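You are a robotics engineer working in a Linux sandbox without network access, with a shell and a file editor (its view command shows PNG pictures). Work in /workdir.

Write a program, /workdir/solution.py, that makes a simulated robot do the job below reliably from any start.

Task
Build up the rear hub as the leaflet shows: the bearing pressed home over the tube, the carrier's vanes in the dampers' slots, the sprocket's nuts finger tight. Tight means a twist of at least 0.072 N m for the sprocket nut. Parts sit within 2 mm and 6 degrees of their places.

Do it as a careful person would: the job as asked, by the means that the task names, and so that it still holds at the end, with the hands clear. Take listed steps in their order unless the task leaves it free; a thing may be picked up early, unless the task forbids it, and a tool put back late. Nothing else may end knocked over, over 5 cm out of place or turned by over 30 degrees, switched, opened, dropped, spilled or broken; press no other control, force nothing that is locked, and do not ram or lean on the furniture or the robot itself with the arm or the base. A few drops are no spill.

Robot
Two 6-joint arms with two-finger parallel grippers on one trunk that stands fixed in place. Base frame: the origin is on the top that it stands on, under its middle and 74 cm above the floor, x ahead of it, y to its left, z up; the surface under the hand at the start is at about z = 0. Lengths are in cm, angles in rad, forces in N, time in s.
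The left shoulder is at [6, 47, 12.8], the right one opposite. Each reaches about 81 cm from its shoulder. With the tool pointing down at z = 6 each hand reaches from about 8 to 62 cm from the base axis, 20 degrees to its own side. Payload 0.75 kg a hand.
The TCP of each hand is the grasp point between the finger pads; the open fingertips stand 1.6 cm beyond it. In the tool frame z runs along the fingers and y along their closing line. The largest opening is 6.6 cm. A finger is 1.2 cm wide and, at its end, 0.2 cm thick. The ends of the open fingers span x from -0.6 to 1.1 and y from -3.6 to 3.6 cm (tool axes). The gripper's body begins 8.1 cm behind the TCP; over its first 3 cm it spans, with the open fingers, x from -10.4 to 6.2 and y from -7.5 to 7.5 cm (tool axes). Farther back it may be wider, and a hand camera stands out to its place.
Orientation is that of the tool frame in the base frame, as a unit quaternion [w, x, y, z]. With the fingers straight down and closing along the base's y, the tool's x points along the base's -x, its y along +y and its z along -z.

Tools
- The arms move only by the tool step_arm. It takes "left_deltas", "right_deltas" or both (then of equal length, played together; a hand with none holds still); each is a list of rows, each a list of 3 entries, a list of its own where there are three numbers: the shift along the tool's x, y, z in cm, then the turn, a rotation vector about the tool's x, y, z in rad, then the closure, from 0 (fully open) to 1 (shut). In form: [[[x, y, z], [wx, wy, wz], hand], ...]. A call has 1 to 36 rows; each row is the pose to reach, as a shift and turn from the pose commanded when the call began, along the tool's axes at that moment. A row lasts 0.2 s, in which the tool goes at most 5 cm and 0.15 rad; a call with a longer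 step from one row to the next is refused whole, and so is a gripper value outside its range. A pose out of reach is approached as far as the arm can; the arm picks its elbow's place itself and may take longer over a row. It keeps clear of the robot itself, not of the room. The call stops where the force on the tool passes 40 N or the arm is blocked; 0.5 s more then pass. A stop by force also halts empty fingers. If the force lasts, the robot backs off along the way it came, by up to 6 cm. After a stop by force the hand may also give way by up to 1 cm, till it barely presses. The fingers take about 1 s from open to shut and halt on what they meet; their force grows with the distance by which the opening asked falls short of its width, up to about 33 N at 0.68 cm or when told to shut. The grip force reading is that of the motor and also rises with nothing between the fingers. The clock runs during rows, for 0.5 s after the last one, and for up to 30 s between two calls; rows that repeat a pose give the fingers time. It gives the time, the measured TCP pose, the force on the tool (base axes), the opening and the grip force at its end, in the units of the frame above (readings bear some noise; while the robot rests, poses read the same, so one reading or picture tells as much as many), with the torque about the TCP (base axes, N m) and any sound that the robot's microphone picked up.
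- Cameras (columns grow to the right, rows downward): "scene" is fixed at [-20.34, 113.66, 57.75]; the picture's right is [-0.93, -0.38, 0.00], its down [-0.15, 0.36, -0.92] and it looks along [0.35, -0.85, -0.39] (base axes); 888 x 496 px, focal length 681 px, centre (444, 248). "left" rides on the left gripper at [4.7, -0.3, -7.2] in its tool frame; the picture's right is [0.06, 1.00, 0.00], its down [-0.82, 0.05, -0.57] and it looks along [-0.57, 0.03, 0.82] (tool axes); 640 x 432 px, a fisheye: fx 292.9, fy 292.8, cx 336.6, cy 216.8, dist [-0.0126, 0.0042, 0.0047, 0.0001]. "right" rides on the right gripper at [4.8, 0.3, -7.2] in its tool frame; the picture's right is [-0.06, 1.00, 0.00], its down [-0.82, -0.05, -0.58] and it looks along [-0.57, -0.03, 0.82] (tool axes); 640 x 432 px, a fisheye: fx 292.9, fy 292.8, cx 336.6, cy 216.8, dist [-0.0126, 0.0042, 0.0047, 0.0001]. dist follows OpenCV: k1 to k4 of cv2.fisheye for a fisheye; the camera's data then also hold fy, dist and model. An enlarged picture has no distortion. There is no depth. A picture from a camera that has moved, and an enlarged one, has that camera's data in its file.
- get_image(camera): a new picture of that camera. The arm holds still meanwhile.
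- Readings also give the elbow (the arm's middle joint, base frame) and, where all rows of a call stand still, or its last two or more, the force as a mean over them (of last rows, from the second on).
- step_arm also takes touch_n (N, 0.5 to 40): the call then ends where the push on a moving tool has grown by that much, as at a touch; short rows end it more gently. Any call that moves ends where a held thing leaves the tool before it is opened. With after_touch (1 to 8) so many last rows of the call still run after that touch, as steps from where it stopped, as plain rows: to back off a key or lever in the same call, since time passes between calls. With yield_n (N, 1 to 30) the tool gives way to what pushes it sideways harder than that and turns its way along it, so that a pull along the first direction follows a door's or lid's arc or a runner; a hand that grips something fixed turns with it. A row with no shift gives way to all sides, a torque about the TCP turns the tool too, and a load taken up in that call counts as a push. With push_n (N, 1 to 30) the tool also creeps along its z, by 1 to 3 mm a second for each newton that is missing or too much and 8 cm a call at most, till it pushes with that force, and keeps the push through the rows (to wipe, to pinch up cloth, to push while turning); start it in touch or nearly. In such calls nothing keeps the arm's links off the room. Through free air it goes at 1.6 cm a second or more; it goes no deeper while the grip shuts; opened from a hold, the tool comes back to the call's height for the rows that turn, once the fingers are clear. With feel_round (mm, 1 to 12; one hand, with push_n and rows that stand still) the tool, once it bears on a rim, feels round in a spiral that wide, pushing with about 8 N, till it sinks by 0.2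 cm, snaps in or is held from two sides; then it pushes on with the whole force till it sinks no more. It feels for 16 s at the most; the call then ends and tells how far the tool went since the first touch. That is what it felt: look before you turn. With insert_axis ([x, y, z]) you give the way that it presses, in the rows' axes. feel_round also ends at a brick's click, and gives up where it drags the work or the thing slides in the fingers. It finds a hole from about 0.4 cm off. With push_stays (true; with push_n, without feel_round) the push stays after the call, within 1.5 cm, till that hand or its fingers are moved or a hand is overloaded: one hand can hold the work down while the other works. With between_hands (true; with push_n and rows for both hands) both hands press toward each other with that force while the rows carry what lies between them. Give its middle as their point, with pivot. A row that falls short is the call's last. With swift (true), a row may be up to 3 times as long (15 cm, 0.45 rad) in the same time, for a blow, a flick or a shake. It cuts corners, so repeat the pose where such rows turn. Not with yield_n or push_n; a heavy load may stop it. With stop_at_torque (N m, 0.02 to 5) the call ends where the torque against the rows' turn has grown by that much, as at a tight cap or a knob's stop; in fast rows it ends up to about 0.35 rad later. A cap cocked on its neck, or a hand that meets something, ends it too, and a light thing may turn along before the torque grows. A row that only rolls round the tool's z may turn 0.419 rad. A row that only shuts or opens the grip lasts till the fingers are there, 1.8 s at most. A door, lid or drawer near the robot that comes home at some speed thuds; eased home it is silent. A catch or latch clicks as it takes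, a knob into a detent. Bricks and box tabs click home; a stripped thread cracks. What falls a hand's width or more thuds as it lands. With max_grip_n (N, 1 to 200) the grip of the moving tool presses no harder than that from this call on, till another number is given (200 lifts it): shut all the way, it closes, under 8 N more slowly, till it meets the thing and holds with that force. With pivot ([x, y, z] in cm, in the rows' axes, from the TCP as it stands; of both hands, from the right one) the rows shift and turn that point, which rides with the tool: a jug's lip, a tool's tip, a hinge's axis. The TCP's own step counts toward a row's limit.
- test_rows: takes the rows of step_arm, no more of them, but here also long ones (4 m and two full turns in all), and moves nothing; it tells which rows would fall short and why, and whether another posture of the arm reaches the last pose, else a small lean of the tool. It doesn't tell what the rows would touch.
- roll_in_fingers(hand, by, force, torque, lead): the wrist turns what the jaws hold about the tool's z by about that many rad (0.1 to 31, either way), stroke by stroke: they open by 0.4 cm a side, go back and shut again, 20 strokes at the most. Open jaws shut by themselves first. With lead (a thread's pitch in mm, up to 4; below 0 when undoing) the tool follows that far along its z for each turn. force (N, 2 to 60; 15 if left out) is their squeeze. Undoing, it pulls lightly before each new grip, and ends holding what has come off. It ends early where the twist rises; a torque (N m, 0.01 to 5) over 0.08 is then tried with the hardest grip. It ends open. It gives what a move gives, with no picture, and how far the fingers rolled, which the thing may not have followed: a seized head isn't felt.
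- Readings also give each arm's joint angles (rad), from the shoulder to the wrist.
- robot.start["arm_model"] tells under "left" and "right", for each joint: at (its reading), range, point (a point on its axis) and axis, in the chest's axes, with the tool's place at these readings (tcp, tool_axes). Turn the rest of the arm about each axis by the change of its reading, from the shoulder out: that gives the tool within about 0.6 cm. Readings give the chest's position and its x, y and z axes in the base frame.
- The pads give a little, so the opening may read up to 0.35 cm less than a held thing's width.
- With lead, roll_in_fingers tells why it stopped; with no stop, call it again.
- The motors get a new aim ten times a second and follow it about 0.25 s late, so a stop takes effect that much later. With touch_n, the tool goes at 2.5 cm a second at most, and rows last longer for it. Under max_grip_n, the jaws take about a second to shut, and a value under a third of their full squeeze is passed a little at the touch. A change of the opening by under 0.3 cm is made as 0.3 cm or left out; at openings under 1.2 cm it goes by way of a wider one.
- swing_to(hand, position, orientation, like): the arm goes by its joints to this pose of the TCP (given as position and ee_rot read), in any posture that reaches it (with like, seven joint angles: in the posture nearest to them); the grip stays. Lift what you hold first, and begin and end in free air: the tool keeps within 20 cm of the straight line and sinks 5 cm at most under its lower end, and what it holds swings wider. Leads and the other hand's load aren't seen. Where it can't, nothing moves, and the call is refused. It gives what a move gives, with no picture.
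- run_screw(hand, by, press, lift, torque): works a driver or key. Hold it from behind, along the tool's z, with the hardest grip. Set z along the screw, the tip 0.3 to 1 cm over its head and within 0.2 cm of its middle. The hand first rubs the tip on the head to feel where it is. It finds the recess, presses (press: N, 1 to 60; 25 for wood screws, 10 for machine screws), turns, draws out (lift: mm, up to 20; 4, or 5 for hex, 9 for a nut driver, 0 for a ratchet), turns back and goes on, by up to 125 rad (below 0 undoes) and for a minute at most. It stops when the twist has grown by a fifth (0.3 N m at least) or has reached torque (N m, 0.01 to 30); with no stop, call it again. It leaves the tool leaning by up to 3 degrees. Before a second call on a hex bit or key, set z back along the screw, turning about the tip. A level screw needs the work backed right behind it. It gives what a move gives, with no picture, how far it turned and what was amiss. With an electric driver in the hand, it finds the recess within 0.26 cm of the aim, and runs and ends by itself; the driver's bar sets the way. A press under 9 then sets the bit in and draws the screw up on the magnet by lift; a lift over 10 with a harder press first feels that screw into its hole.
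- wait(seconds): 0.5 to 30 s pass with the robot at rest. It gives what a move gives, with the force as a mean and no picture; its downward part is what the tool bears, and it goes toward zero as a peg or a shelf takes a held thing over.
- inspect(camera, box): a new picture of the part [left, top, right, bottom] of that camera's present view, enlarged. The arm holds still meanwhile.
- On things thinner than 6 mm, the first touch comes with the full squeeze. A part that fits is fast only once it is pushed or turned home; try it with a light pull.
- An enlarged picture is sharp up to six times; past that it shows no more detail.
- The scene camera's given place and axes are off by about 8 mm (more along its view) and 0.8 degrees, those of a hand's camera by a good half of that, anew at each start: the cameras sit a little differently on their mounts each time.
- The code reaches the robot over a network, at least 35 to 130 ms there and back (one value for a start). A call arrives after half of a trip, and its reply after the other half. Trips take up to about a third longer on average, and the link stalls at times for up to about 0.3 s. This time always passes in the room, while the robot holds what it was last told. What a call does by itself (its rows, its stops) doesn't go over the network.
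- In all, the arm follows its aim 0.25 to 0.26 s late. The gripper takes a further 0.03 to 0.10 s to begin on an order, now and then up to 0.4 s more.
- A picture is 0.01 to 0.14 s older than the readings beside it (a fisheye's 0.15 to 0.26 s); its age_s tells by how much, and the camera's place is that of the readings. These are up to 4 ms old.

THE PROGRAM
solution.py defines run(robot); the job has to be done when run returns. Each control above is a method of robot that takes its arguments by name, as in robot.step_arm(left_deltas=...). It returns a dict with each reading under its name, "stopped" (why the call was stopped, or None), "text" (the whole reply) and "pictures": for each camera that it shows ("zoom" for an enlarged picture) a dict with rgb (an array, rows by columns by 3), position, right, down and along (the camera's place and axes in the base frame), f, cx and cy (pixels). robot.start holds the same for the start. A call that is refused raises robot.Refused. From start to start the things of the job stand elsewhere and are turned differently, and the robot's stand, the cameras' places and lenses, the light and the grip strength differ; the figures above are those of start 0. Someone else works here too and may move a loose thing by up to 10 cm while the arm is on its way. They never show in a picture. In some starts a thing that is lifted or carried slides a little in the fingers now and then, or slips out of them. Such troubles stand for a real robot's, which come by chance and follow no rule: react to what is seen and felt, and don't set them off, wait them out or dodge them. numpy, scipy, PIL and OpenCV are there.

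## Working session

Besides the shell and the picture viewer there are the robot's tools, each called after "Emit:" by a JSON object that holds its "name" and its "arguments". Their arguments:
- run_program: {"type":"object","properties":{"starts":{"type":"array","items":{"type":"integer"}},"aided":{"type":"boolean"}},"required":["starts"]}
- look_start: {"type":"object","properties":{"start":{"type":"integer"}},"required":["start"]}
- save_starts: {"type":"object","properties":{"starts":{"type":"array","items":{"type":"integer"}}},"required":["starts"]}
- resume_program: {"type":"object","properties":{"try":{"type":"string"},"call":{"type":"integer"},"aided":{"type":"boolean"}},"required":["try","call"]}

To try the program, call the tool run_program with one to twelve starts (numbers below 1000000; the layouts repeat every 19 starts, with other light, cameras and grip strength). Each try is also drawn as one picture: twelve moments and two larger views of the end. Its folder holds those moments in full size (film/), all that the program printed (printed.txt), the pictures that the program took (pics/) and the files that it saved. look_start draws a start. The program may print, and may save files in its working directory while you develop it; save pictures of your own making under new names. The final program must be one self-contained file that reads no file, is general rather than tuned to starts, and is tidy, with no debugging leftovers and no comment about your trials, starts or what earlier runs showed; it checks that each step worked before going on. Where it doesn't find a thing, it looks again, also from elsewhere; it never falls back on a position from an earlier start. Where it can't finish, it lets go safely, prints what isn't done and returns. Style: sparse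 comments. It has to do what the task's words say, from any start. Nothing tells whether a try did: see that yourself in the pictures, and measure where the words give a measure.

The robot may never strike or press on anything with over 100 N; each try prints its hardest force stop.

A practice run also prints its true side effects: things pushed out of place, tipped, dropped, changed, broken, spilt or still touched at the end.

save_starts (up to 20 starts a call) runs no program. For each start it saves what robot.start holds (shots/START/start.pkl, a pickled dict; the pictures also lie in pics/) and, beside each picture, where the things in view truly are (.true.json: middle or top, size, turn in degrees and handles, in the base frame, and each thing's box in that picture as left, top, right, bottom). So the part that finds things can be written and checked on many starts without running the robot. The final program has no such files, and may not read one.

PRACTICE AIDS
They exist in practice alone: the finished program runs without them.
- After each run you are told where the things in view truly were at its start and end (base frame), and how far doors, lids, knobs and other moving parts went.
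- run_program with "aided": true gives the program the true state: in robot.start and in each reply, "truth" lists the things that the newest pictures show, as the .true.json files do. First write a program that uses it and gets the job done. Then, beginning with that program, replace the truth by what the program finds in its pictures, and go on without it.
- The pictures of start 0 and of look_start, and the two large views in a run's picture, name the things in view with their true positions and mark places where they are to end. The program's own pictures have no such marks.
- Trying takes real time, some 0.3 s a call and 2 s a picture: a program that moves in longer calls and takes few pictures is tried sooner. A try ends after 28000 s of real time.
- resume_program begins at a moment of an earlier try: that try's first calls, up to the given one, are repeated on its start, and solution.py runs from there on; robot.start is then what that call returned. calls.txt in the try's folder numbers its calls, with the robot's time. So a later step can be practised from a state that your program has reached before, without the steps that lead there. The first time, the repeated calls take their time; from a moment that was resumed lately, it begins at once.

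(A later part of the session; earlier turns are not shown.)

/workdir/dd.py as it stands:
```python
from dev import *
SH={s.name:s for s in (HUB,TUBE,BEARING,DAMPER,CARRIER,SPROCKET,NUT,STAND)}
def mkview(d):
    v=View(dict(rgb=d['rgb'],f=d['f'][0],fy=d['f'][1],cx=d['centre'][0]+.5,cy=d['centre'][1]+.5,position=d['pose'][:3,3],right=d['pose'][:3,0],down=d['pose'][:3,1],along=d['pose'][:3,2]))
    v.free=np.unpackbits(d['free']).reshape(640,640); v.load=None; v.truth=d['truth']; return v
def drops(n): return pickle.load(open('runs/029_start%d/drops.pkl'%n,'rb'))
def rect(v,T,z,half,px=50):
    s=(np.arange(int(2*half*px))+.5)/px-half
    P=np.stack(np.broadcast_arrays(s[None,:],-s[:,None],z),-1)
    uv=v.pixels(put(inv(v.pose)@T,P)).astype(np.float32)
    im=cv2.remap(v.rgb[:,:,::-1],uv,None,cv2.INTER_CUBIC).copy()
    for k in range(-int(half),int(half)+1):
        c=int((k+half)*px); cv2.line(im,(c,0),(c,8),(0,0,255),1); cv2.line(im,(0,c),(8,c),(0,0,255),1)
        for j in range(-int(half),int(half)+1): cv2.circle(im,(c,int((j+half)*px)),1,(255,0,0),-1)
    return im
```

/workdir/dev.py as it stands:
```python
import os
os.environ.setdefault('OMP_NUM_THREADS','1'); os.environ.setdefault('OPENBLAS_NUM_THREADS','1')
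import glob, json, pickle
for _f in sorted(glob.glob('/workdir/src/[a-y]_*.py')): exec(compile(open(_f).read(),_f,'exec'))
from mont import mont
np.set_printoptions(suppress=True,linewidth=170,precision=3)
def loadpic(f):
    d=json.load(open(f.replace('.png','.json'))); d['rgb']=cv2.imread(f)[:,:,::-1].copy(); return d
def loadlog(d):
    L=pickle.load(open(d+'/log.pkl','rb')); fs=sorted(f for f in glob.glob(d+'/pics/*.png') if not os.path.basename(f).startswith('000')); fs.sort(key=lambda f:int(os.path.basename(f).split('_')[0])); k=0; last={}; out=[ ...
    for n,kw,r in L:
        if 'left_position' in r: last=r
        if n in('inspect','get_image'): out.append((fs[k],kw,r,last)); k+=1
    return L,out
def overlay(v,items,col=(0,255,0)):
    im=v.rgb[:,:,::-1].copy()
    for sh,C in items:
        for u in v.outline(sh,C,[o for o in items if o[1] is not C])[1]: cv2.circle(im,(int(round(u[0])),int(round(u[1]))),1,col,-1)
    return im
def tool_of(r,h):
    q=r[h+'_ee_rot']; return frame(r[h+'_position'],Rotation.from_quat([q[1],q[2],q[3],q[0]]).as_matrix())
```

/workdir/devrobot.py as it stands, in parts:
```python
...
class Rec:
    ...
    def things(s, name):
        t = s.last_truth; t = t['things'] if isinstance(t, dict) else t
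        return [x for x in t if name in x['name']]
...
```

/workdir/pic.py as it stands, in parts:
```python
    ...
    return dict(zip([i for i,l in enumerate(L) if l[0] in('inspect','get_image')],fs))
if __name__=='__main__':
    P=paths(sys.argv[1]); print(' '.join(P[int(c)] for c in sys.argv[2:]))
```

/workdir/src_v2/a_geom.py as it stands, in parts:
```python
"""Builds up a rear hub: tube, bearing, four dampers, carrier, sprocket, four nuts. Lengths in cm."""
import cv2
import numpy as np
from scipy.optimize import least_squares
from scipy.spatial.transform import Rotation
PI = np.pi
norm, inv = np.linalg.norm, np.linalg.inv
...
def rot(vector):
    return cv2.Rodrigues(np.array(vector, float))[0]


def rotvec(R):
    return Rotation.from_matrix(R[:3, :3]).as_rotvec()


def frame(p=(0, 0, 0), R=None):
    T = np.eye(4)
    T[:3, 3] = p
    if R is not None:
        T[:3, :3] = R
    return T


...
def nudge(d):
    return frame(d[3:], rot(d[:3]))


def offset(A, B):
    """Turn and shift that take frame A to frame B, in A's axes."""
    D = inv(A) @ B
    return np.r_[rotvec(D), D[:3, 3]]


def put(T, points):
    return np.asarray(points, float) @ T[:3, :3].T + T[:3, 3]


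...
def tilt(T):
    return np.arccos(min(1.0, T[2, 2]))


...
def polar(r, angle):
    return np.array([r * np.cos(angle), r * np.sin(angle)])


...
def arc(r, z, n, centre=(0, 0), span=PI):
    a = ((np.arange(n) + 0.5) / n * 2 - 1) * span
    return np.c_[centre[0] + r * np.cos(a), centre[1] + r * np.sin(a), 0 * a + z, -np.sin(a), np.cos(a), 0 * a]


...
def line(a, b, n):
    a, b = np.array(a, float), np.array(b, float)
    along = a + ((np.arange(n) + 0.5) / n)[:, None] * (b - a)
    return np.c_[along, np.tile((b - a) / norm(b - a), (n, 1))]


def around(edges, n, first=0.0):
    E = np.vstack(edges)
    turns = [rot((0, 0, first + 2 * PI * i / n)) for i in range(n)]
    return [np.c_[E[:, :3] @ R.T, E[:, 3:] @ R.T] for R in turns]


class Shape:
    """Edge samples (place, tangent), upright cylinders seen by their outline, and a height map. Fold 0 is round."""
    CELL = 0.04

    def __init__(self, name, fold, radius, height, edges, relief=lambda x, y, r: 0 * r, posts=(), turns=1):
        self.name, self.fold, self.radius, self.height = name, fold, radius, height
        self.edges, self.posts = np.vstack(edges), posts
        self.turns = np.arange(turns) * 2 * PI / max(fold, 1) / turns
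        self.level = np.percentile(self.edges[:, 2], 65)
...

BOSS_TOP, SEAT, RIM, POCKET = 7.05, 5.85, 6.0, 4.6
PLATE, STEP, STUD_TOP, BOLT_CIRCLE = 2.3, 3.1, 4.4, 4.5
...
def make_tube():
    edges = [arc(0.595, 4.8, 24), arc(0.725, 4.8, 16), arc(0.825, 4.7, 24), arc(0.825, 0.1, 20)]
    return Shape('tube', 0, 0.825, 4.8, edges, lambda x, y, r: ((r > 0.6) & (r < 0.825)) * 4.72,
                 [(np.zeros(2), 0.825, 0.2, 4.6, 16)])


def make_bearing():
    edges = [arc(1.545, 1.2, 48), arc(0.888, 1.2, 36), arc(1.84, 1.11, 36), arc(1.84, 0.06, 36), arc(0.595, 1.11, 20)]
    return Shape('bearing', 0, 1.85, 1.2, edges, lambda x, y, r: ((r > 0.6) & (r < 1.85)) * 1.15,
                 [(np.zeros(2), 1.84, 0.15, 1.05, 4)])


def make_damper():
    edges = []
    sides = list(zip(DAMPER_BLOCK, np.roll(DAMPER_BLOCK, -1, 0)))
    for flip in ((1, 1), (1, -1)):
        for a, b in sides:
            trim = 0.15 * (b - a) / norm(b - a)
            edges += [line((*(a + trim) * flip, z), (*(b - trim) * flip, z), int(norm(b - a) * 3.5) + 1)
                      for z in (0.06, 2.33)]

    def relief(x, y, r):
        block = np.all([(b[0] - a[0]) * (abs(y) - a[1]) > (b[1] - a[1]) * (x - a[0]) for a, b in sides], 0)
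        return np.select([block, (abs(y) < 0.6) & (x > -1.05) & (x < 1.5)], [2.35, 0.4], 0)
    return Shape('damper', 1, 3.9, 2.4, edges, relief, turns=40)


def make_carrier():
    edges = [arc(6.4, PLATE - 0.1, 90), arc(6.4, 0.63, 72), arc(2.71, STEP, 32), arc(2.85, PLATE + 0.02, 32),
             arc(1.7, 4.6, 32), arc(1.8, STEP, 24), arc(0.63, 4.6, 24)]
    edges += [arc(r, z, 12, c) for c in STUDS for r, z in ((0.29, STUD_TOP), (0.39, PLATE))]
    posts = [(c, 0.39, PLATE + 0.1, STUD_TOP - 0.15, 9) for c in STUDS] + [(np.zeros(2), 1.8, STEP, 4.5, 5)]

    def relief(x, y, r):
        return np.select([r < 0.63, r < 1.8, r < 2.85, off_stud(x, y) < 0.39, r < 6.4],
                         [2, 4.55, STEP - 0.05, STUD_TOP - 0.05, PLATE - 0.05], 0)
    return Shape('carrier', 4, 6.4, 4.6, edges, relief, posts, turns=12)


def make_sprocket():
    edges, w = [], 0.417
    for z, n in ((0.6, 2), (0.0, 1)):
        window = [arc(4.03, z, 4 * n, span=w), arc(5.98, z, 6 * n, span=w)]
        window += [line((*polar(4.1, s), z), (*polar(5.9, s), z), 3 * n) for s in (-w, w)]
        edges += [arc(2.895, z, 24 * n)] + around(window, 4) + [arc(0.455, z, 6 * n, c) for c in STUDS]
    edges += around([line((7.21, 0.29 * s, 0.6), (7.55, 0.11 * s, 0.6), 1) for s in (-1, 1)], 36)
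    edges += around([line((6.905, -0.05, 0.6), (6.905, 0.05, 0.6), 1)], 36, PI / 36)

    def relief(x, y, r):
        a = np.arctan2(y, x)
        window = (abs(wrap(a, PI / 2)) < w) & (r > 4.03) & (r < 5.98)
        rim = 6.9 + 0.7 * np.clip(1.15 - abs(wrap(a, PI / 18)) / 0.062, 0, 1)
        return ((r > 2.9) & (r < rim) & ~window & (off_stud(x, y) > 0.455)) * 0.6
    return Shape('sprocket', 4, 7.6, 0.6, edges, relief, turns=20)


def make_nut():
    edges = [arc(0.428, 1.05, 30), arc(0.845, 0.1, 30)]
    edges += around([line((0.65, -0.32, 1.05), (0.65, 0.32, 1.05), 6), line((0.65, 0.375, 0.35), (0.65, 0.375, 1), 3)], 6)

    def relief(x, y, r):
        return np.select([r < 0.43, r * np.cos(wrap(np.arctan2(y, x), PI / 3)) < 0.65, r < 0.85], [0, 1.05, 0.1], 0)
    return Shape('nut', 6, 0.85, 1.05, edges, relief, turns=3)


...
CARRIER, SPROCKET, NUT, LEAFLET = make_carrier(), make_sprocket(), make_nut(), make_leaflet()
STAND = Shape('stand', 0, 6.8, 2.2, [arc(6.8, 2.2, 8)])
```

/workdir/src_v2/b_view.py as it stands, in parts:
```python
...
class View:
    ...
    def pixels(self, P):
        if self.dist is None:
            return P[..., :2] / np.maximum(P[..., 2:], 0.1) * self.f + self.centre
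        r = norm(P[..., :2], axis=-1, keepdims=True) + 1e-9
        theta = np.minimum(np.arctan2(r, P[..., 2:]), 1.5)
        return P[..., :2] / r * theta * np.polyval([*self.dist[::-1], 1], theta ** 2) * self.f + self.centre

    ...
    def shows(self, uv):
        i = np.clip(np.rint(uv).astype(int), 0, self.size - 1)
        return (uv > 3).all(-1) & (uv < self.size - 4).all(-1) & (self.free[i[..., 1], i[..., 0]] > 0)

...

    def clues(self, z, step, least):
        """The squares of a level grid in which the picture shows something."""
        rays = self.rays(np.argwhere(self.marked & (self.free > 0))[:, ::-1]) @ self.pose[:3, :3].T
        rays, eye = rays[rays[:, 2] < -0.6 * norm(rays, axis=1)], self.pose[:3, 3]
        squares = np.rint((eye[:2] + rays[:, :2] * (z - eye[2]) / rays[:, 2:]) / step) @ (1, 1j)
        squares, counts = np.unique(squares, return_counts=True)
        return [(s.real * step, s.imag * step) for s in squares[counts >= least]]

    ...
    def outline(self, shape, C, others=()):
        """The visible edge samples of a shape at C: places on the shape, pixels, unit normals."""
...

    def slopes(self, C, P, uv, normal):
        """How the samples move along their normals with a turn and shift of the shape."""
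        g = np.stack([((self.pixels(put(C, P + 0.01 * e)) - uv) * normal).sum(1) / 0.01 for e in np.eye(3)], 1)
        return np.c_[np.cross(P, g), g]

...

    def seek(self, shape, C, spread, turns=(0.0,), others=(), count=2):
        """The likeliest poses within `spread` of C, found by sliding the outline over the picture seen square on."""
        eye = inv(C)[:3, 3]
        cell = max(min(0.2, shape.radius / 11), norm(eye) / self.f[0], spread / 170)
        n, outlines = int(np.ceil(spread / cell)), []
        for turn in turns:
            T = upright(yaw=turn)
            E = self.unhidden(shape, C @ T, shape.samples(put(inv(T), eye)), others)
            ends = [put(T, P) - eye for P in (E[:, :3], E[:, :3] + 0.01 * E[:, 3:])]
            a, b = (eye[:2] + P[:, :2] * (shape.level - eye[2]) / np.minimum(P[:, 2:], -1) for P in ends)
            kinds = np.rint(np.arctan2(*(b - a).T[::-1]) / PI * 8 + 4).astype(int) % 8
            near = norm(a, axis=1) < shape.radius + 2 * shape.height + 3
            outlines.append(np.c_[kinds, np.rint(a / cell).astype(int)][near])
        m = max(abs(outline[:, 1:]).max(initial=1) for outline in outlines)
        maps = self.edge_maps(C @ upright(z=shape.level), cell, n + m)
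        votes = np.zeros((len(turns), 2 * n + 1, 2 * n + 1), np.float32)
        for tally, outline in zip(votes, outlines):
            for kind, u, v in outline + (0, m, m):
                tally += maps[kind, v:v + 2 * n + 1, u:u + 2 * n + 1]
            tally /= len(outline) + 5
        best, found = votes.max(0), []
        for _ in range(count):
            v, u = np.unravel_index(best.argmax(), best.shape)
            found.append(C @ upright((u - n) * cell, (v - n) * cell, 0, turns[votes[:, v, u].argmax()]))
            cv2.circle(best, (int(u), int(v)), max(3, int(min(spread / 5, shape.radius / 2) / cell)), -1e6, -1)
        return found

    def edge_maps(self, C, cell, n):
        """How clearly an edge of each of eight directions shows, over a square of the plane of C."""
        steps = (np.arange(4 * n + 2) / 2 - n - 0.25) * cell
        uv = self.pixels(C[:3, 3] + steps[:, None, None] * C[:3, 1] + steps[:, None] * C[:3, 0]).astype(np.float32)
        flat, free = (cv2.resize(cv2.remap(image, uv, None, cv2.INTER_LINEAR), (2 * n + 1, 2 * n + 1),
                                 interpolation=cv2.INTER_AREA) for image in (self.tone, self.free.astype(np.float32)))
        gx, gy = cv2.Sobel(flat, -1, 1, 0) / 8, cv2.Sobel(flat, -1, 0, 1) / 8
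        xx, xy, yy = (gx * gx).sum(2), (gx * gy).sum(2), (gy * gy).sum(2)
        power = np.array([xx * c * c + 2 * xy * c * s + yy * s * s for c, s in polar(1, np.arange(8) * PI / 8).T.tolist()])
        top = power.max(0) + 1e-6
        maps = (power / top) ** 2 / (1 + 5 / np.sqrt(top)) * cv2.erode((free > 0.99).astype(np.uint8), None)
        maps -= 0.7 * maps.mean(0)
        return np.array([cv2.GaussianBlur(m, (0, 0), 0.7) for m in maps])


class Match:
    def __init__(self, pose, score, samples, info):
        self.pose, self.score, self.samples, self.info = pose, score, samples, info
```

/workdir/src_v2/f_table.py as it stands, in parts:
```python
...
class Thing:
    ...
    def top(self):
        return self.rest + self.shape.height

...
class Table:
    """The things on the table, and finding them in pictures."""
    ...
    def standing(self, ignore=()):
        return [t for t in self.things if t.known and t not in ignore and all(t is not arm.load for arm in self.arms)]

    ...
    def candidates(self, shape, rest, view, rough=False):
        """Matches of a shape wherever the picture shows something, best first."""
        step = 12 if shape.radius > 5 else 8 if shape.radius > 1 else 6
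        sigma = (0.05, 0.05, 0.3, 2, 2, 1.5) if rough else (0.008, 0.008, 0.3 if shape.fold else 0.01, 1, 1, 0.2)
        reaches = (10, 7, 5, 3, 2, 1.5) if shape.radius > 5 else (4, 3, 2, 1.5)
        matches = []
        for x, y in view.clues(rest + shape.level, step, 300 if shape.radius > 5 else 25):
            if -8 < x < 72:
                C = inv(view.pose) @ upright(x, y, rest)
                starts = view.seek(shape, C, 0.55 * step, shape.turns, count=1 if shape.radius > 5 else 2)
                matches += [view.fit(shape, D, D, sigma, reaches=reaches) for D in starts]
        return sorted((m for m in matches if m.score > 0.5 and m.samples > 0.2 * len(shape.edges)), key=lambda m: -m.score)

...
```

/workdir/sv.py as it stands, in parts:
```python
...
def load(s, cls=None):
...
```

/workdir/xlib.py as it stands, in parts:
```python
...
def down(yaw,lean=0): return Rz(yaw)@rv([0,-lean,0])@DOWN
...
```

```bash
cd /workdir && python3 - <<'E'
import re
s=open('src/a_geom.py').read()
a=s.index('class Shape:'); b=s.index('BOSS_TOP, SEAT')
s=s[:a]+'''def even_directions(n):
    z, a = 1 - (2 * np.arange(n) + 1) / n, np.arange(n) * PI * (3 - 5 ** 0.5)
    return np.c_[(np.sqrt(1 - z * z) * polar(1, a)).T, z]


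DIRECTIONS = even_directions(400)


class Shape:
    """Edge samples (place, tangent), cylinders along z that show by their outline, and maps of the top and the
    underside. Fold 0 is round; a reversible shape is the same upside down."""
    CELL, VOXEL = 0.04, 0.1

    def __init__(self, name, fold, radius, height, edges, top=lambda x, y, r: 0 * r, under=lambda x, y, r: 0 * r,
                 posts=(), turns=1, reversible=False):
        self.name, self.fold, self.radius, self.height, self.reversible = name, fold, radius, height, reversible
        self.middle, self.extent = np.array([0, 0, height / 2]), np.hypot(radius, height / 2)
        self.edges, self.posts = np.vstack(edges), posts
        self.turns = np.arange(turns) * 2 * PI / max(fold, 1) / turns
        self.half = int(radius / self.CELL) + 6
        x, y = np.meshgrid(*[np.arange(-self.half, self.half + 1) * self.CELL] * 2, indexing='ij')
        self.top = cv2.erode(top(x, y, np.hypot(x, y)).astype(np.float32), None)
        self.under = cv2.dilate(under(x, y, np.hypot(x, y)).astype(np.float32), None)
        plan = self.showing(np.array([0, 0, 60]))
        self.level, self.detail = np.percentile(plan[:, 2], 65), len(plan)

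    def samples(self, eye):
        edges = [self.edges]
        for centre, r, z0, z1, n in self.posts:
            d = eye[:2] - centre
            if norm(d) > 1.5 * r:
                for side in (-1, 1):
                    xy = centre + polar(r, np.arctan2(d[1], d[0]) + side * np.arccos(r / norm(d)))
                    edges.append(line((*xy, z0), (*xy, z1), n))
        return np.vstack(edges)

    def contains(self, P, skin=0.0):
        i, j = np.moveaxis(np.clip(np.rint(P[..., :2] / self.CELL).astype(int) + self.half, 0, 2 * self.half), -1, 0)
        return (P[..., 2] < self.top[i, j] - skin) & (P[..., 2] > self.under[i, j] + skin)

    def hides(self, points, eye):
        ray = unit(eye - points)
        faces = ((0, self.height) - points[:, 2:]) / (ray[:, 2:] + 1e-9)
        nearest = ((self.middle - points) * ray).sum(1)
        first = np.maximum(np.maximum(faces.min(1), nearest - self.extent), 0.12)
        last = np.maximum(np.minimum(faces.max(1), nearest + self.extent), first)
        t = first[:, None] + (last - first)[:, None] * np.linspace(0, 1, 28) ** 1.5
        return self.contains(points[:, None] + ray[:, None] * t[..., None], 0.07).any(1)

    def showing(self, eye):
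        E = self.samples(eye)
        return E[~self.hides(E[:, :3], eye)]

    @cached_property
    def aspects(self):
        """For each of the DIRECTIONS, a hundred of the edge samples that show from there, about the middle."""
        seen = [self.showing(self.middle + 25 * d) for d in DIRECTIONS]
        return np.array([E[np.linspace(0, len(E) - 1, 100).astype(int)] for E in seen]) - np.r_[self.middle, 0, 0, 0]

    @cached_property
    def attitudes(self):
        """Rotations that cover every way the shape can lie."""
        ups = DIRECTIONS[DIRECTIONS[:, 2] > -0.05] if self.reversible else DIRECTIONS
        return np.array([tipping(up) @ rot((0, 0, turn)) for up in ups for turn in self.turns])

    @cached_property
    def distances(self):
        across, along = (np.arange(-n, n + 1) * self.VOXEL for n in (np.array([self.radius, self.height / 2]) + 0.3) // self.VOXEL)
        solid = self.contains(np.stack(np.meshgrid(across, across, along, indexing='ij'), -1) + self.middle)
        return (ndimage.distance_transform_edt(~solid) - ndimage.distance_transform_edt(solid) + solid - 0.5) * self.VOXEL

    def gap(self, points):
        """How far points lie outside the shape; below zero, inside it."""
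        half = np.array(self.distances.shape) // 2
        cells = (points - self.middle) / self.VOXEL
        within = np.clip(cells, -half, half)
        near = ndimage.map_coordinates(self.distances, (within + half).T, order=1)
        beyond = norm(cells - within, axis=1) * self.VOXEL
        return np.where(beyond > 0, np.hypot(near, beyond), near)


'''+s[b:]
s=s.replace('import cv2\nimport numpy as np\n','from functools import cached_property\n\nimport cv2\nimport numpy as np\nfrom scipy import ndimage, sparse\n')
s=s.replace('''def rotvec(R):''','''def unit(vectors):
    return vectors / (norm(vectors, axis=-1, keepdims=True) + 1e-12)


def tipping(up, most=PI):
    """The shortest turn that takes the z axis to a direction, or so much of it."""
    return rot(unit(np.array([-up[1], up[0] + 1e-9, 0])) * min(np.arctan2(norm(up[:2]), up[2]), most))


def rotvec(R):''')
s=s.replace('''    edges = [arc(0.595, 4.8, 24), arc(0.725, 4.8, 16), arc(0.825, 4.7, 24), arc(0.825, 0.1, 20)]
    return Shape('tube', 0, 0.825, 4.8, edges, lambda x, y, r: ((r > 0.6) & (r < 0.825)) * 4.72,
                 [(np.zeros(2), 0.825, 0.2, 4.6, 16)])''','''    edges = [arc(r, 2.4 + end * z, n) for r, z, n in ((0.595, 2.4, 24), (0.725, 2.4, 16), (0.825, 2.3, 24)) for end in (-1, 1)]
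    return Shape('tube', 0, 0.825, 4.8, edges, lambda x, y, r: ((r > 0.6) & (r < 0.825)) * 4.72,
                 posts=[(np.zeros(2), 0.825, 0.2, 4.6, 16)], reversible=True)''')
s=s.replace('''    edges = [arc(1.545, 1.2, 48), arc(0.888, 1.2, 36), arc(1.84, 1.11, 36), arc(1.84, 0.06, 36), arc(0.595, 1.11, 20)]
    return Shape('bearing', 0, 1.85, 1.2, edges, lambda x, y, r: ((r > 0.6) & (r < 1.85)) * 1.15,
                 [(np.zeros(2), 1.84, 0.15, 1.05, 4)])''','''    rings = ((1.545, 0.6, 48), (0.888, 0.6, 36), (1.84, 0.52, 36), (0.595, 0.51, 20))
    edges = [arc(r, 0.6 + face * z, n) for r, z, n in rings for face in (-1, 1)]
    return Shape('bearing', 0, 1.85, 1.2, edges, lambda x, y, r: ((r > 0.6) & (r < 1.85)) * 1.15,
                 posts=[(np.zeros(2), 1.84, 0.15, 1.05, 4)], reversible=True)''')
s=s.replace('''            edges += [line((*(a + trim) * flip, z), (*(b - trim) * flip, z), int(norm(b - a) * 3.5) + 1)
                      for z in (0.06, 2.33)]
''','''            edges += [line((*(a + trim) * flip, z), (*(b - trim) * flip, z), int(norm(b - a) * 3.5) + 1)
                      for z in ((2.33,) if a[1] == b[1] else (0.06, 2.33))]
            edges.append(line((*a * flip, 0.2), (*a * flip, 2.2), 4))
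    edges += [line((x, -0.45, 0.06), (x, 0.45, 0.06), 6) for x in (-1.05, 1.5)]
''')
s=s.replace('''    posts = [(c, 0.39''','''    vane = [line((2.95, y, z), (5.25, y, z), 7) for y in (-0.39, 0.39) for z in (0.03, 1.7)]
    vane += [line((x, -0.3, 0.03), (x, 0.3, 0.03), 2) for x in (2.85, 5.35)]
    edges += around(vane, 4) + [arc(5.7, 0.6, 72), arc(5.7, 1.7, 40), arc(0.62, 1.7, 20)]
    posts = [(c, 0.39''')
s=s.replace('''                         [2, 4.55, STEP - 0.05, STUD_TOP - 0.05, PLATE - 0.05], 0)
    return Shape('carrier', 4, 6.4, 4.6, edges, relief, posts, turns=12)''','''                         [2, 4.55, STEP - 0.05, STUD_TOP - 0.05, PLATE - 0.05], 0)

    def under(x, y, r):
        return np.select([(np.minimum(abs(x), abs(y)) < 0.4) & (r > 2.85) & (r < 5.35), r > 5.7], [0, 0.6], 1.7)
    return Shape('carrier', 4, 6.4, 4.6, edges, relief, under, posts, turns=12)''')
s=s.replace("edges, relief, turns=20)","edges, relief, turns=20, reversible=True)")
s=s.replace("edges = [arc(0.428, 1.05, 30), arc(0.845, 0.1, 30)]","edges = [arc(0.428, 1.05, 30), arc(0.845, 0.1, 30), arc(0.428, 0, 30)]")
s=s.replace("STAND = Shape('stand', 0, 6.8, 2.2, [arc(6.8, 2.2, 8)])","STAND = Shape('stand', 0, 6.8, 2.2, [arc(6.8, 2.2, 8)], lambda x, y, r: (r < 6.8) * 2.2)")
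open('src/a_geom.py','w').write(s)

s=open('src/b_view.py').read()
a=s.index('    def slopes('); b=s.index('    def seek(')
s=s[:a]+'''    def measure(self, shape, C, others, reach):
        """For each sample that shows: how it moves with a turn and shift of the shape, and its edge's offset and strength."""
        P, uv, normal = self.outline(shape, C, others)
        if not len(P):
            return np.zeros((0, 8))
        g = np.stack([((self.pixels(put(C, P + 0.01 * e)) - uv) * normal).sum(1) / 0.01 for e in np.eye(3)], 1)
        return np.column_stack([np.cross(P, g), g, *self.edges(uv, normal, reach)])

    def fit(self, shape, C, sigma, others=(), reaches=(7, 5, 3, 2, 1.5)):
        return settle(lambda D, reach: self.measure(shape, D, others, reach), C, sigma, reaches)

'''+s[b:]
s=s.replace('''    def edge_maps(''','''    def votes(self, shape, spots, cell):
        """How well the edges of a shape show, for each of its attitudes (rows) and each spot for its middle (columns)."""
        spots = put(inv(self.pose), spots)
        centre = (spots.min(0) + spots.max(0)) / 2
        C, distance = frame(centre, tipping(-centre)), norm(centre)

        def cells(P):
            return np.rint(P[..., :2] / (1 - P[..., 2:] / distance) / cell).astype(int)
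        R = (self.pose @ C)[:3, :3].T @ shape.attitudes
        E = shape.aspects[(R[:, 2] @ DIRECTIONS.T).argmax(1)]
        outlines, along = cells(E[..., :3] @ R.transpose(0, 2, 1)), E[..., 3:] @ R.transpose(0, 2, 1)
        places, which = np.unique(cells(put(inv(C), spots)), axis=0, return_inverse=True)
        m, n = abs(outlines).max(), abs(places).max()
        maps = self.edge_maps(C, cell, n + m)
        patches = np.array([maps[:, v:v + 2 * m + 1, u:u + 2 * m + 1].ravel() for u, v in places + n], np.float32)
        index = np.ravel_multi_index((edge_kind(along), outlines[..., 1] + m, outlines[..., 0] + m), (8, 2 * m + 1, 2 * m + 1))
        picks = sparse.csr_matrix((np.ones(index.size, np.float32), index.ravel(), np.arange(len(R) + 1) * index.shape[1]),
                                  (len(R), patches.shape[1]))
        return (picks @ patches.T)[:, which.ravel()] / index.shape[1]

    def edge_maps(''')
s=s.replace("kinds = np.rint(np.arctan2(*(b - a).T[::-1]) / PI * 8 + 4).astype(int) % 8\n            near","near").replace("np.c_[kinds, np.rint","np.c_[edge_kind(b - a), np.rint")
a=s.index('class Match:')
s=s[:a]+'''def edge_kind(tangents):
    return np.rint(np.arctan2(tangents[..., 1], tangents[..., 0]) / PI * 8 + 4).astype(int) % 8


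class Match:
    def __init__(self, pose, score, samples, info):
        self.pose, self.score, self.samples, self.info = pose, score, samples, info


def settle(measure, expected, sigma, reaches):
    """Settles a shape's edges on those of the pictures, with `expected` +- `sigma` as what is known before."""
    sigma = np.diag(sigma) if np.ndim(sigma) == 1 else sigma
    pose, prior = expected, inv(sigma @ sigma.T)
    for reach in reaches:
        rows = measure(pose, reach)
        if len(rows) < 12:
            return Match(pose, 0.0, 0, prior * 0)
        J, shift, strength, step, known = rows[:, :6], rows[:, 6], rows[:, 7], np.zeros(6), offset(pose, expected)
        for scale in (1.0, 0.6, 0.35, 0.3):
            w = strength / (1 + ((shift - J @ step) / (scale * reach)) ** 2) / (0.25 + 0.004 * len(rows))
            info = J.T @ (J * w[:, None])
            step = np.linalg.solve(info + prior, J.T @ (w * shift) + prior @ known)
        pose = pose @ nudge(step)
    agree = strength * np.exp(-0.5 * ((shift - J @ step) / 0.9) ** 2)
    return Match(pose, float(agree.mean()), len(rows), info)
'''
open('src/b_view.py','w').write(s)
import glob
for f in glob.glob('src/*.py'):
    s=open(f).read(); t=re.sub(r'\.fit\((\w+), (\w+), \2, ',r'.fit(\1, \2, ',s); t=t.replace('0.2 * len(shape.edges)','0.28 * shape.detail')
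    if t!=s: open(f,'w').write(t)
E
grep -n "\.fit(" src/*.py | cut -c1-170
cat > t1.py <<'E'
from dd import *
import time
for s in SH.values():
    t=time.time(); s.distances; t1=time.time(); s.aspects if s.name not in('stand','hub') else 0
    print(s.name,round(s.level,2),len(s.edges),s.detail,len(s.attitudes),s.distances.shape,'%.1f %.1f'%(t1-t,time.time()-t1), s.gap(np.array([[0,0,s.height+1],[s.radius+1,0,.3],[s.radius-.1,0,.3]])))
E
python3 t1.py
```

```text
src/d_arm.py:186:        tries = [[v.fit(s, C, [0.015] * 3 + [0.5] * 3, reaches=(12, 8, 5, 3, 2, 1.5)) for v, s in views]
src/f_table.py:88:                matches += [view.fit(shape, D, sigma, reaches=reaches) for D in starts]
src/f_table.py:109:                    match = view.fit(LEAFLET, C, (0.006, 0.006, 0.1, 5, 5, 0.3), reaches=(30, 20, 14, 9, 6, 4, 2, 1.5))
src/h_bench.py:145:        return max((view.fit(shape, D, sigma, others) for D in starts), key=lambda m: m.score)
src/h_bench.py:163:        match = view.fit(shape, C, firm, reaches=(5, 3, 2, 1.5))
src/h_bench.py:166:        other = max((view.fit(shape, D, slid, reaches=(12, 8, 5, 3, 2, 1.5)) for D in starts), key=lambda m: m.score)
hub 6.0 536 536 4800 (149, 149, 77) 0.4 0.1 [ 1.892  0.838 -0.05 ]
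tube 4.8 128 88 210 (23, 23, 53) 0.0 0.1 [ 1.053  0.805 -0.025]
bearing 1.2 280 196 210 (43, 43, 17) 0.0 0.2 [ 1.053  0.791 -0.1  ]
damper 2.33 208 144 16000 (83, 83, 29) 0.0 0.5 [1.013 2.461 2.038]
carrier 3.53 662 374 4800 (133, 133, 51) 0.1 0.7 [1.071 0.918 0.35 ]
sprocket 0.6 444 436 4200 (157, 157, 11) 0.0 0.3 [ 2.993  0.838 -0.05 ]
nut 1.05 144 144 1200 (23, 23, 17) 0.0 0.1 [0.9   0.831 0.1  ]
stand 2.2 8 8 400 (141, 141, 29) 0.1 0.0 [ 0.743  0.838 -0.05 ]
```

```bash
cd /workdir && sed -i 's/0.28 \* shape.detail/0.2 * shape.detail/' src/f_table.py && python3 - <<'E'
s=open('src/b_view.py').read()
s=s.replace('''    def clues(self''','''    def busy(self, points, radius):
        """Whether sharp edges show within a radius of each of these points of the base frame."""
        P = put(inv(self.pose), points)
        uv = self.pixels(P)
        u, v = np.clip(uv.astype(int), 0, self.size - 1).T
        away = cv2.distanceTransform((~self.marked | (self.free == 0)).astype(np.uint8), cv2.DIST_L2, 3)
        return self.shows(uv) & (away[v, u] * P[:, 2] < radius * self.f[0])

    def clues(self''')
open('src/b_view.py','w').write(s)
E
cat > loc.py <<'E'
from dd import *
import sys,time
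def room(tb,P,ignore=()):
    return np.min([P[:,2]]+[t.shape.gap(put(inv(t.pose),P)) for t in tb.standing(ignore) if norm(P[:,:2]-t.xy,axis=1).min()<t.shape.extent+8],0)
def guesses(tb,shape,views,xy,radius,keep=40):
    cell=shape.extent/CELLS
    tile=max(3.0,shape.extent*1.2)
    g=np.arange(-radius,radius,cell)
    zs=np.arange(shape.height*0+min(shape.height/2,shape.radius),max(t.top for t in tb.standing())+shape.extent,cell)
    spots=np.stack(np.meshgrid(g+xy[0],g+xy[1],zs),-1).reshape(-1,3)
    spots=spots[sum(v.busy(spots,0.5*shape.extent+0.2).astype(int) for v in views)>=2]
    if not len(spots): return []
    r=room(tb,spots); spots=spots[(r>-0.2)&(r<shape.extent)]
    tiles,which=np.unique(spots//tile,axis=0,return_inverse=True)
    found=[]
    for k in range(len(tiles)):
        S=spots[which.ravel()==k]
        votes=sum(v.votes(shape,S,cell) for v in views)
        for _ in range(3):
            i,j=np.unravel_index(votes.argmax(),votes.shape)
            T=frame(S[j],shape.attitudes[i])@frame(-shape.middle)
            found.append((votes[i,j],T))
            same=np.einsum('nij,ij->n',shape.attitudes,shape.attitudes[i])>2.7
            votes[np.ix_(same,norm(S-S[j],axis=1)<3*cell)]=-1
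    found.sort(key=lambda f:-f[0])
    global NT; NT=(len(spots),len(tiles))
    return found[:keep]
CELLS=9
def judge(tb,shape,views,T):
    near=[t for t in tb.standing() if norm(t.xy-T[:2,3])<t.shape.extent+shape.extent+8]
    covers=[[(t.shape,inv(v.pose)@t.pose) for t in near] for v in views]
    m=settle(lambda T,reach: np.vstack([v.measure(shape,inv(v.pose)@T,o,reach) for v,o in zip(views,covers)]),T,(0.15,0.15,0.15 if shape.fold else .01,.5,.5,.5),[r for r in (14,10,7,5,4,3) if r<4*shape.extent+2])
    ms=[v.fit(shape,inv(v.pose)@m.pose,(.01,.01,.01,.08,.08,.08),o,(3,2,1.5)) for v,o in zip(views,covers)]
    r=room(tb,put(m.pose,shape.edges[:,:3])).min()
    n=sum(x.samples for x in ms); full=sum(len(shape.showing(put(inv(m.pose),v.pose[:3,3]))) for v in views)
    sc=sum(x.score*x.samples for x in ms)/max(n,1)
    return dict(pose=m.pose,score=sc,shown=n/full,room=r,each=[round(x.score,2) for x in ms])
def table(e,extra):
    tb=Table([]); tb.things=[]
    for nm,p,f in e['known']:
        t=Thing(SH[nm],p[2,3],p); t.fitted=f; tb.things.append(t)
    for s,p in extra: tb.things.append(Thing(s,p[2,3],p))
    return tb
def one(n):
    out=[];extra=[]
    for k,e in enumerate(drops(n)):
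        shape=SH[e['shape']]
        if ONLY and shape.name not in ONLY: continue
        V=[mkview(d) for d in e['views'][:3]]; tb=table(e,extra); p=e['drop'][:3,3]
        hub=[t for t in V[0].truth if 'hub' in t['name']]; off=np.r_[tb.things[0].xy-hub[0]['centre'][:2],0] if hub else 0
        c=sorted([t for v in V for t in v.truth if e['shape'] in t['name']],key=lambda t:norm(np.array(t['centre'][:2])-p[:2]))
        t0=time.time(); G=guesses(tb,shape,V,p[:2],12); t1=time.time()
        R=[dict(judge(tb,shape,V,T),vote=v,rank=i) for i,(v,T) in enumerate(G)]
        for r in R:
            mid=put(r['pose'],shape.middle); t=min(c,key=lambda t:norm(mid-off-t['centre'])) if c else dict(centre=[0,0,0],tilt=0)
            r['err']=norm(mid-off-t['centre']); r['tilt']=np.degrees(tilt(r['pose'])); r['ttilt']=t['tilt']; r['new']=bool(c) and t['centre']==c[0]['centre']
            dt=min(abs(r['tilt']-t['tilt']),abs(180-r['tilt']-t['tilt']) if shape.reversible else 999)
            r['ok']=r['err']<0.6 and dt<16
            r['merit']=(r['score']-0.25)*r['shown']**.5-max(abs(r['room'])-0.25,0)
        R.sort(key=lambda r:-r['merit'])
        f=lambda r:'%.2f(s%.2f sh%.2f rm%.1f #%d t%.0f/%d e%.1f)'%(r['merit'],r['score'],r['shown'],r['room'],r['rank'],r['tilt'],r['ttilt'],r['err']) if r else '-'
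        good=next((r for r in R if r['ok']),None); bad=next((r for r in R if not r['ok']),None)
        print(n,k,shape.name[:4],'OK ' if R and R[0]['ok'] else 'BAD',f(good),f(bad),'%.0f+%.0fs'%(t1-t0,time.time()-t1),flush=True)
        if good: extra.append((shape,good['pose']))
        out.append((k,R))
    pickle.dump(out,open('/tmp/loc%d.pkl'%n,'wb'))
ONLY=[a for a in sys.argv[1:] if not a.isdigit()]
if __name__=='__main__':
    import multiprocessing as mp
    mp.Pool(2).map(one,[int(a) for a in sys.argv[1:] if a.isdigit()],1)
E
time python3 loc.py 243 246
```

```text
243 0 tube BAD - 0.10(s0.36 sh0.89 rm-0.2 #12 t86/90 e15.1) 3+1s
246 0 tube BAD - 0.29(s0.55 sh0.92 rm0.1 #39 t96/63 e0.1) 3+1s
246 1 damp OK  0.45(s0.70 sh1.00 rm0.2 #0 t16/15 e0.1) 0.37(s0.62 sh1.00 rm0.1 #18 t163/15 e0.1) 31+2s
243 1 damp OK  0.48(s0.80 sh0.78 rm-0.1 #0 t2/0 e0.1) 0.41(s0.73 sh0.71 rm-0.1 #1 t178/0 e0.1) 35+2s
246 2 bear OK  0.64(s0.89 sh1.00 rm-0.0 #2 t0/0 e0.1) 0.26(s0.51 sh0.97 rm-0.2 #8 t25/0 e0.7) 3+2s
243 2 bear OK  0.60(s0.85 sh0.98 rm-0.1 #3 t40/40 e0.1) 0.23(s0.49 sh0.94 rm-0.2 #14 t9/40 e0.6) 3+1s
246 3 damp OK  0.58(s0.83 sh1.00 rm0.0 #0 t91/90 e0.1) 0.19(s0.48 sh0.69 rm-0.2 #24 t156/15 e8.0) 27+2s
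243 3 damp OK  0.52(s0.81 sh0.86 rm-0.1 #1 t2/0 e0.1) 0.46(s0.75 sh0.84 rm-0.1 #0 t178/0 e0.1) 30+2s
246 4 nut OK  0.43(s0.68 sh0.98 rm-0.1 #0 t4/0 e0.3) 0.35(s0.60 sh0.98 rm-0.1 #15 t67/0 e18.3) 11+1s
243 4 nut BAD - 0.43(s0.76 sh0.72 rm-0.1 #0 t96/90 e9.6) 13+1s
246 5 damp OK  0.42(s0.72 sh0.81 rm-0.0 #17 t178/180 e0.2) 0.26(s0.55 sh0.74 rm-0.1 #9 t160/7 e7.6) 36+2s
243 5 damp OK  0.51(s0.76 sh0.99 rm0.1 #14 t16/15 e0.1) 0.43(s0.70 sh0.94 rm0.0 #0 t176/14 e14.8) 29+2s
243 6 carr BAD - -0.10(s0.14 sh0.87 rm-0.2 #35 t104/0 e17.4) 3+5s
246 6 carr BAD - -0.11(s0.13 sh0.86 rm-0.2 #27 t94/51 e9.7) 4+6s
real	2m11.016s
user	3m41.803s
sys	0m33.605s
```

```bash
cd /workdir && cat > lv.py <<'E'
from dd import *
import sys
rows=[]
for a in sys.argv[1:]:
    n,k,*j=map(int,a.split(':')); e=drops(n)[k]; R=dict(pickle.load(open('/tmp/loc%d.pkl'%n,'rb')))[k]; V=[mkview(d) for d in e['views'][:3]]; shape=SH[e['shape']]
    T=e['views'][0]['truth']; p=e['drop'][:3,3]
    c=sorted([t for v in V for t in v.truth if e['shape'] in t['name']],key=lambda t:norm(np.array(t['centre'][:2])-p[:2]))
    ims=[]
    for v in V:
        im=overlay(v,[(shape,inv(v.pose)@R[j[0] if j else 0]['pose'])]) if R else v.rgb[:,:,::-1].copy()
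        u=v.pixels(put(inv(v.pose),c[0]['centre'])); h=int(max(70,shape.extent*45)); u=np.clip(u,h,640-h).astype(int)
        ims.append(cv2.resize(im[u[1]-h:u[1]+h,u[0]-h:u[0]+h],(330,330),interpolation=cv2.INTER_AREA if h>165 else cv2.INTER_CUBIC))
    ims+=[ims[0]*0]*(3-len(ims)); r=np.hstack(ims); cv2.putText(r,a,(3,14),0,.5,(0,255,255),1); rows.append(r)
cv2.imwrite('/tmp/m.png',np.vstack(rows))
E
python3 lv.py 243:0 246:0 243:4 246:6
```

```text
(no output)
```

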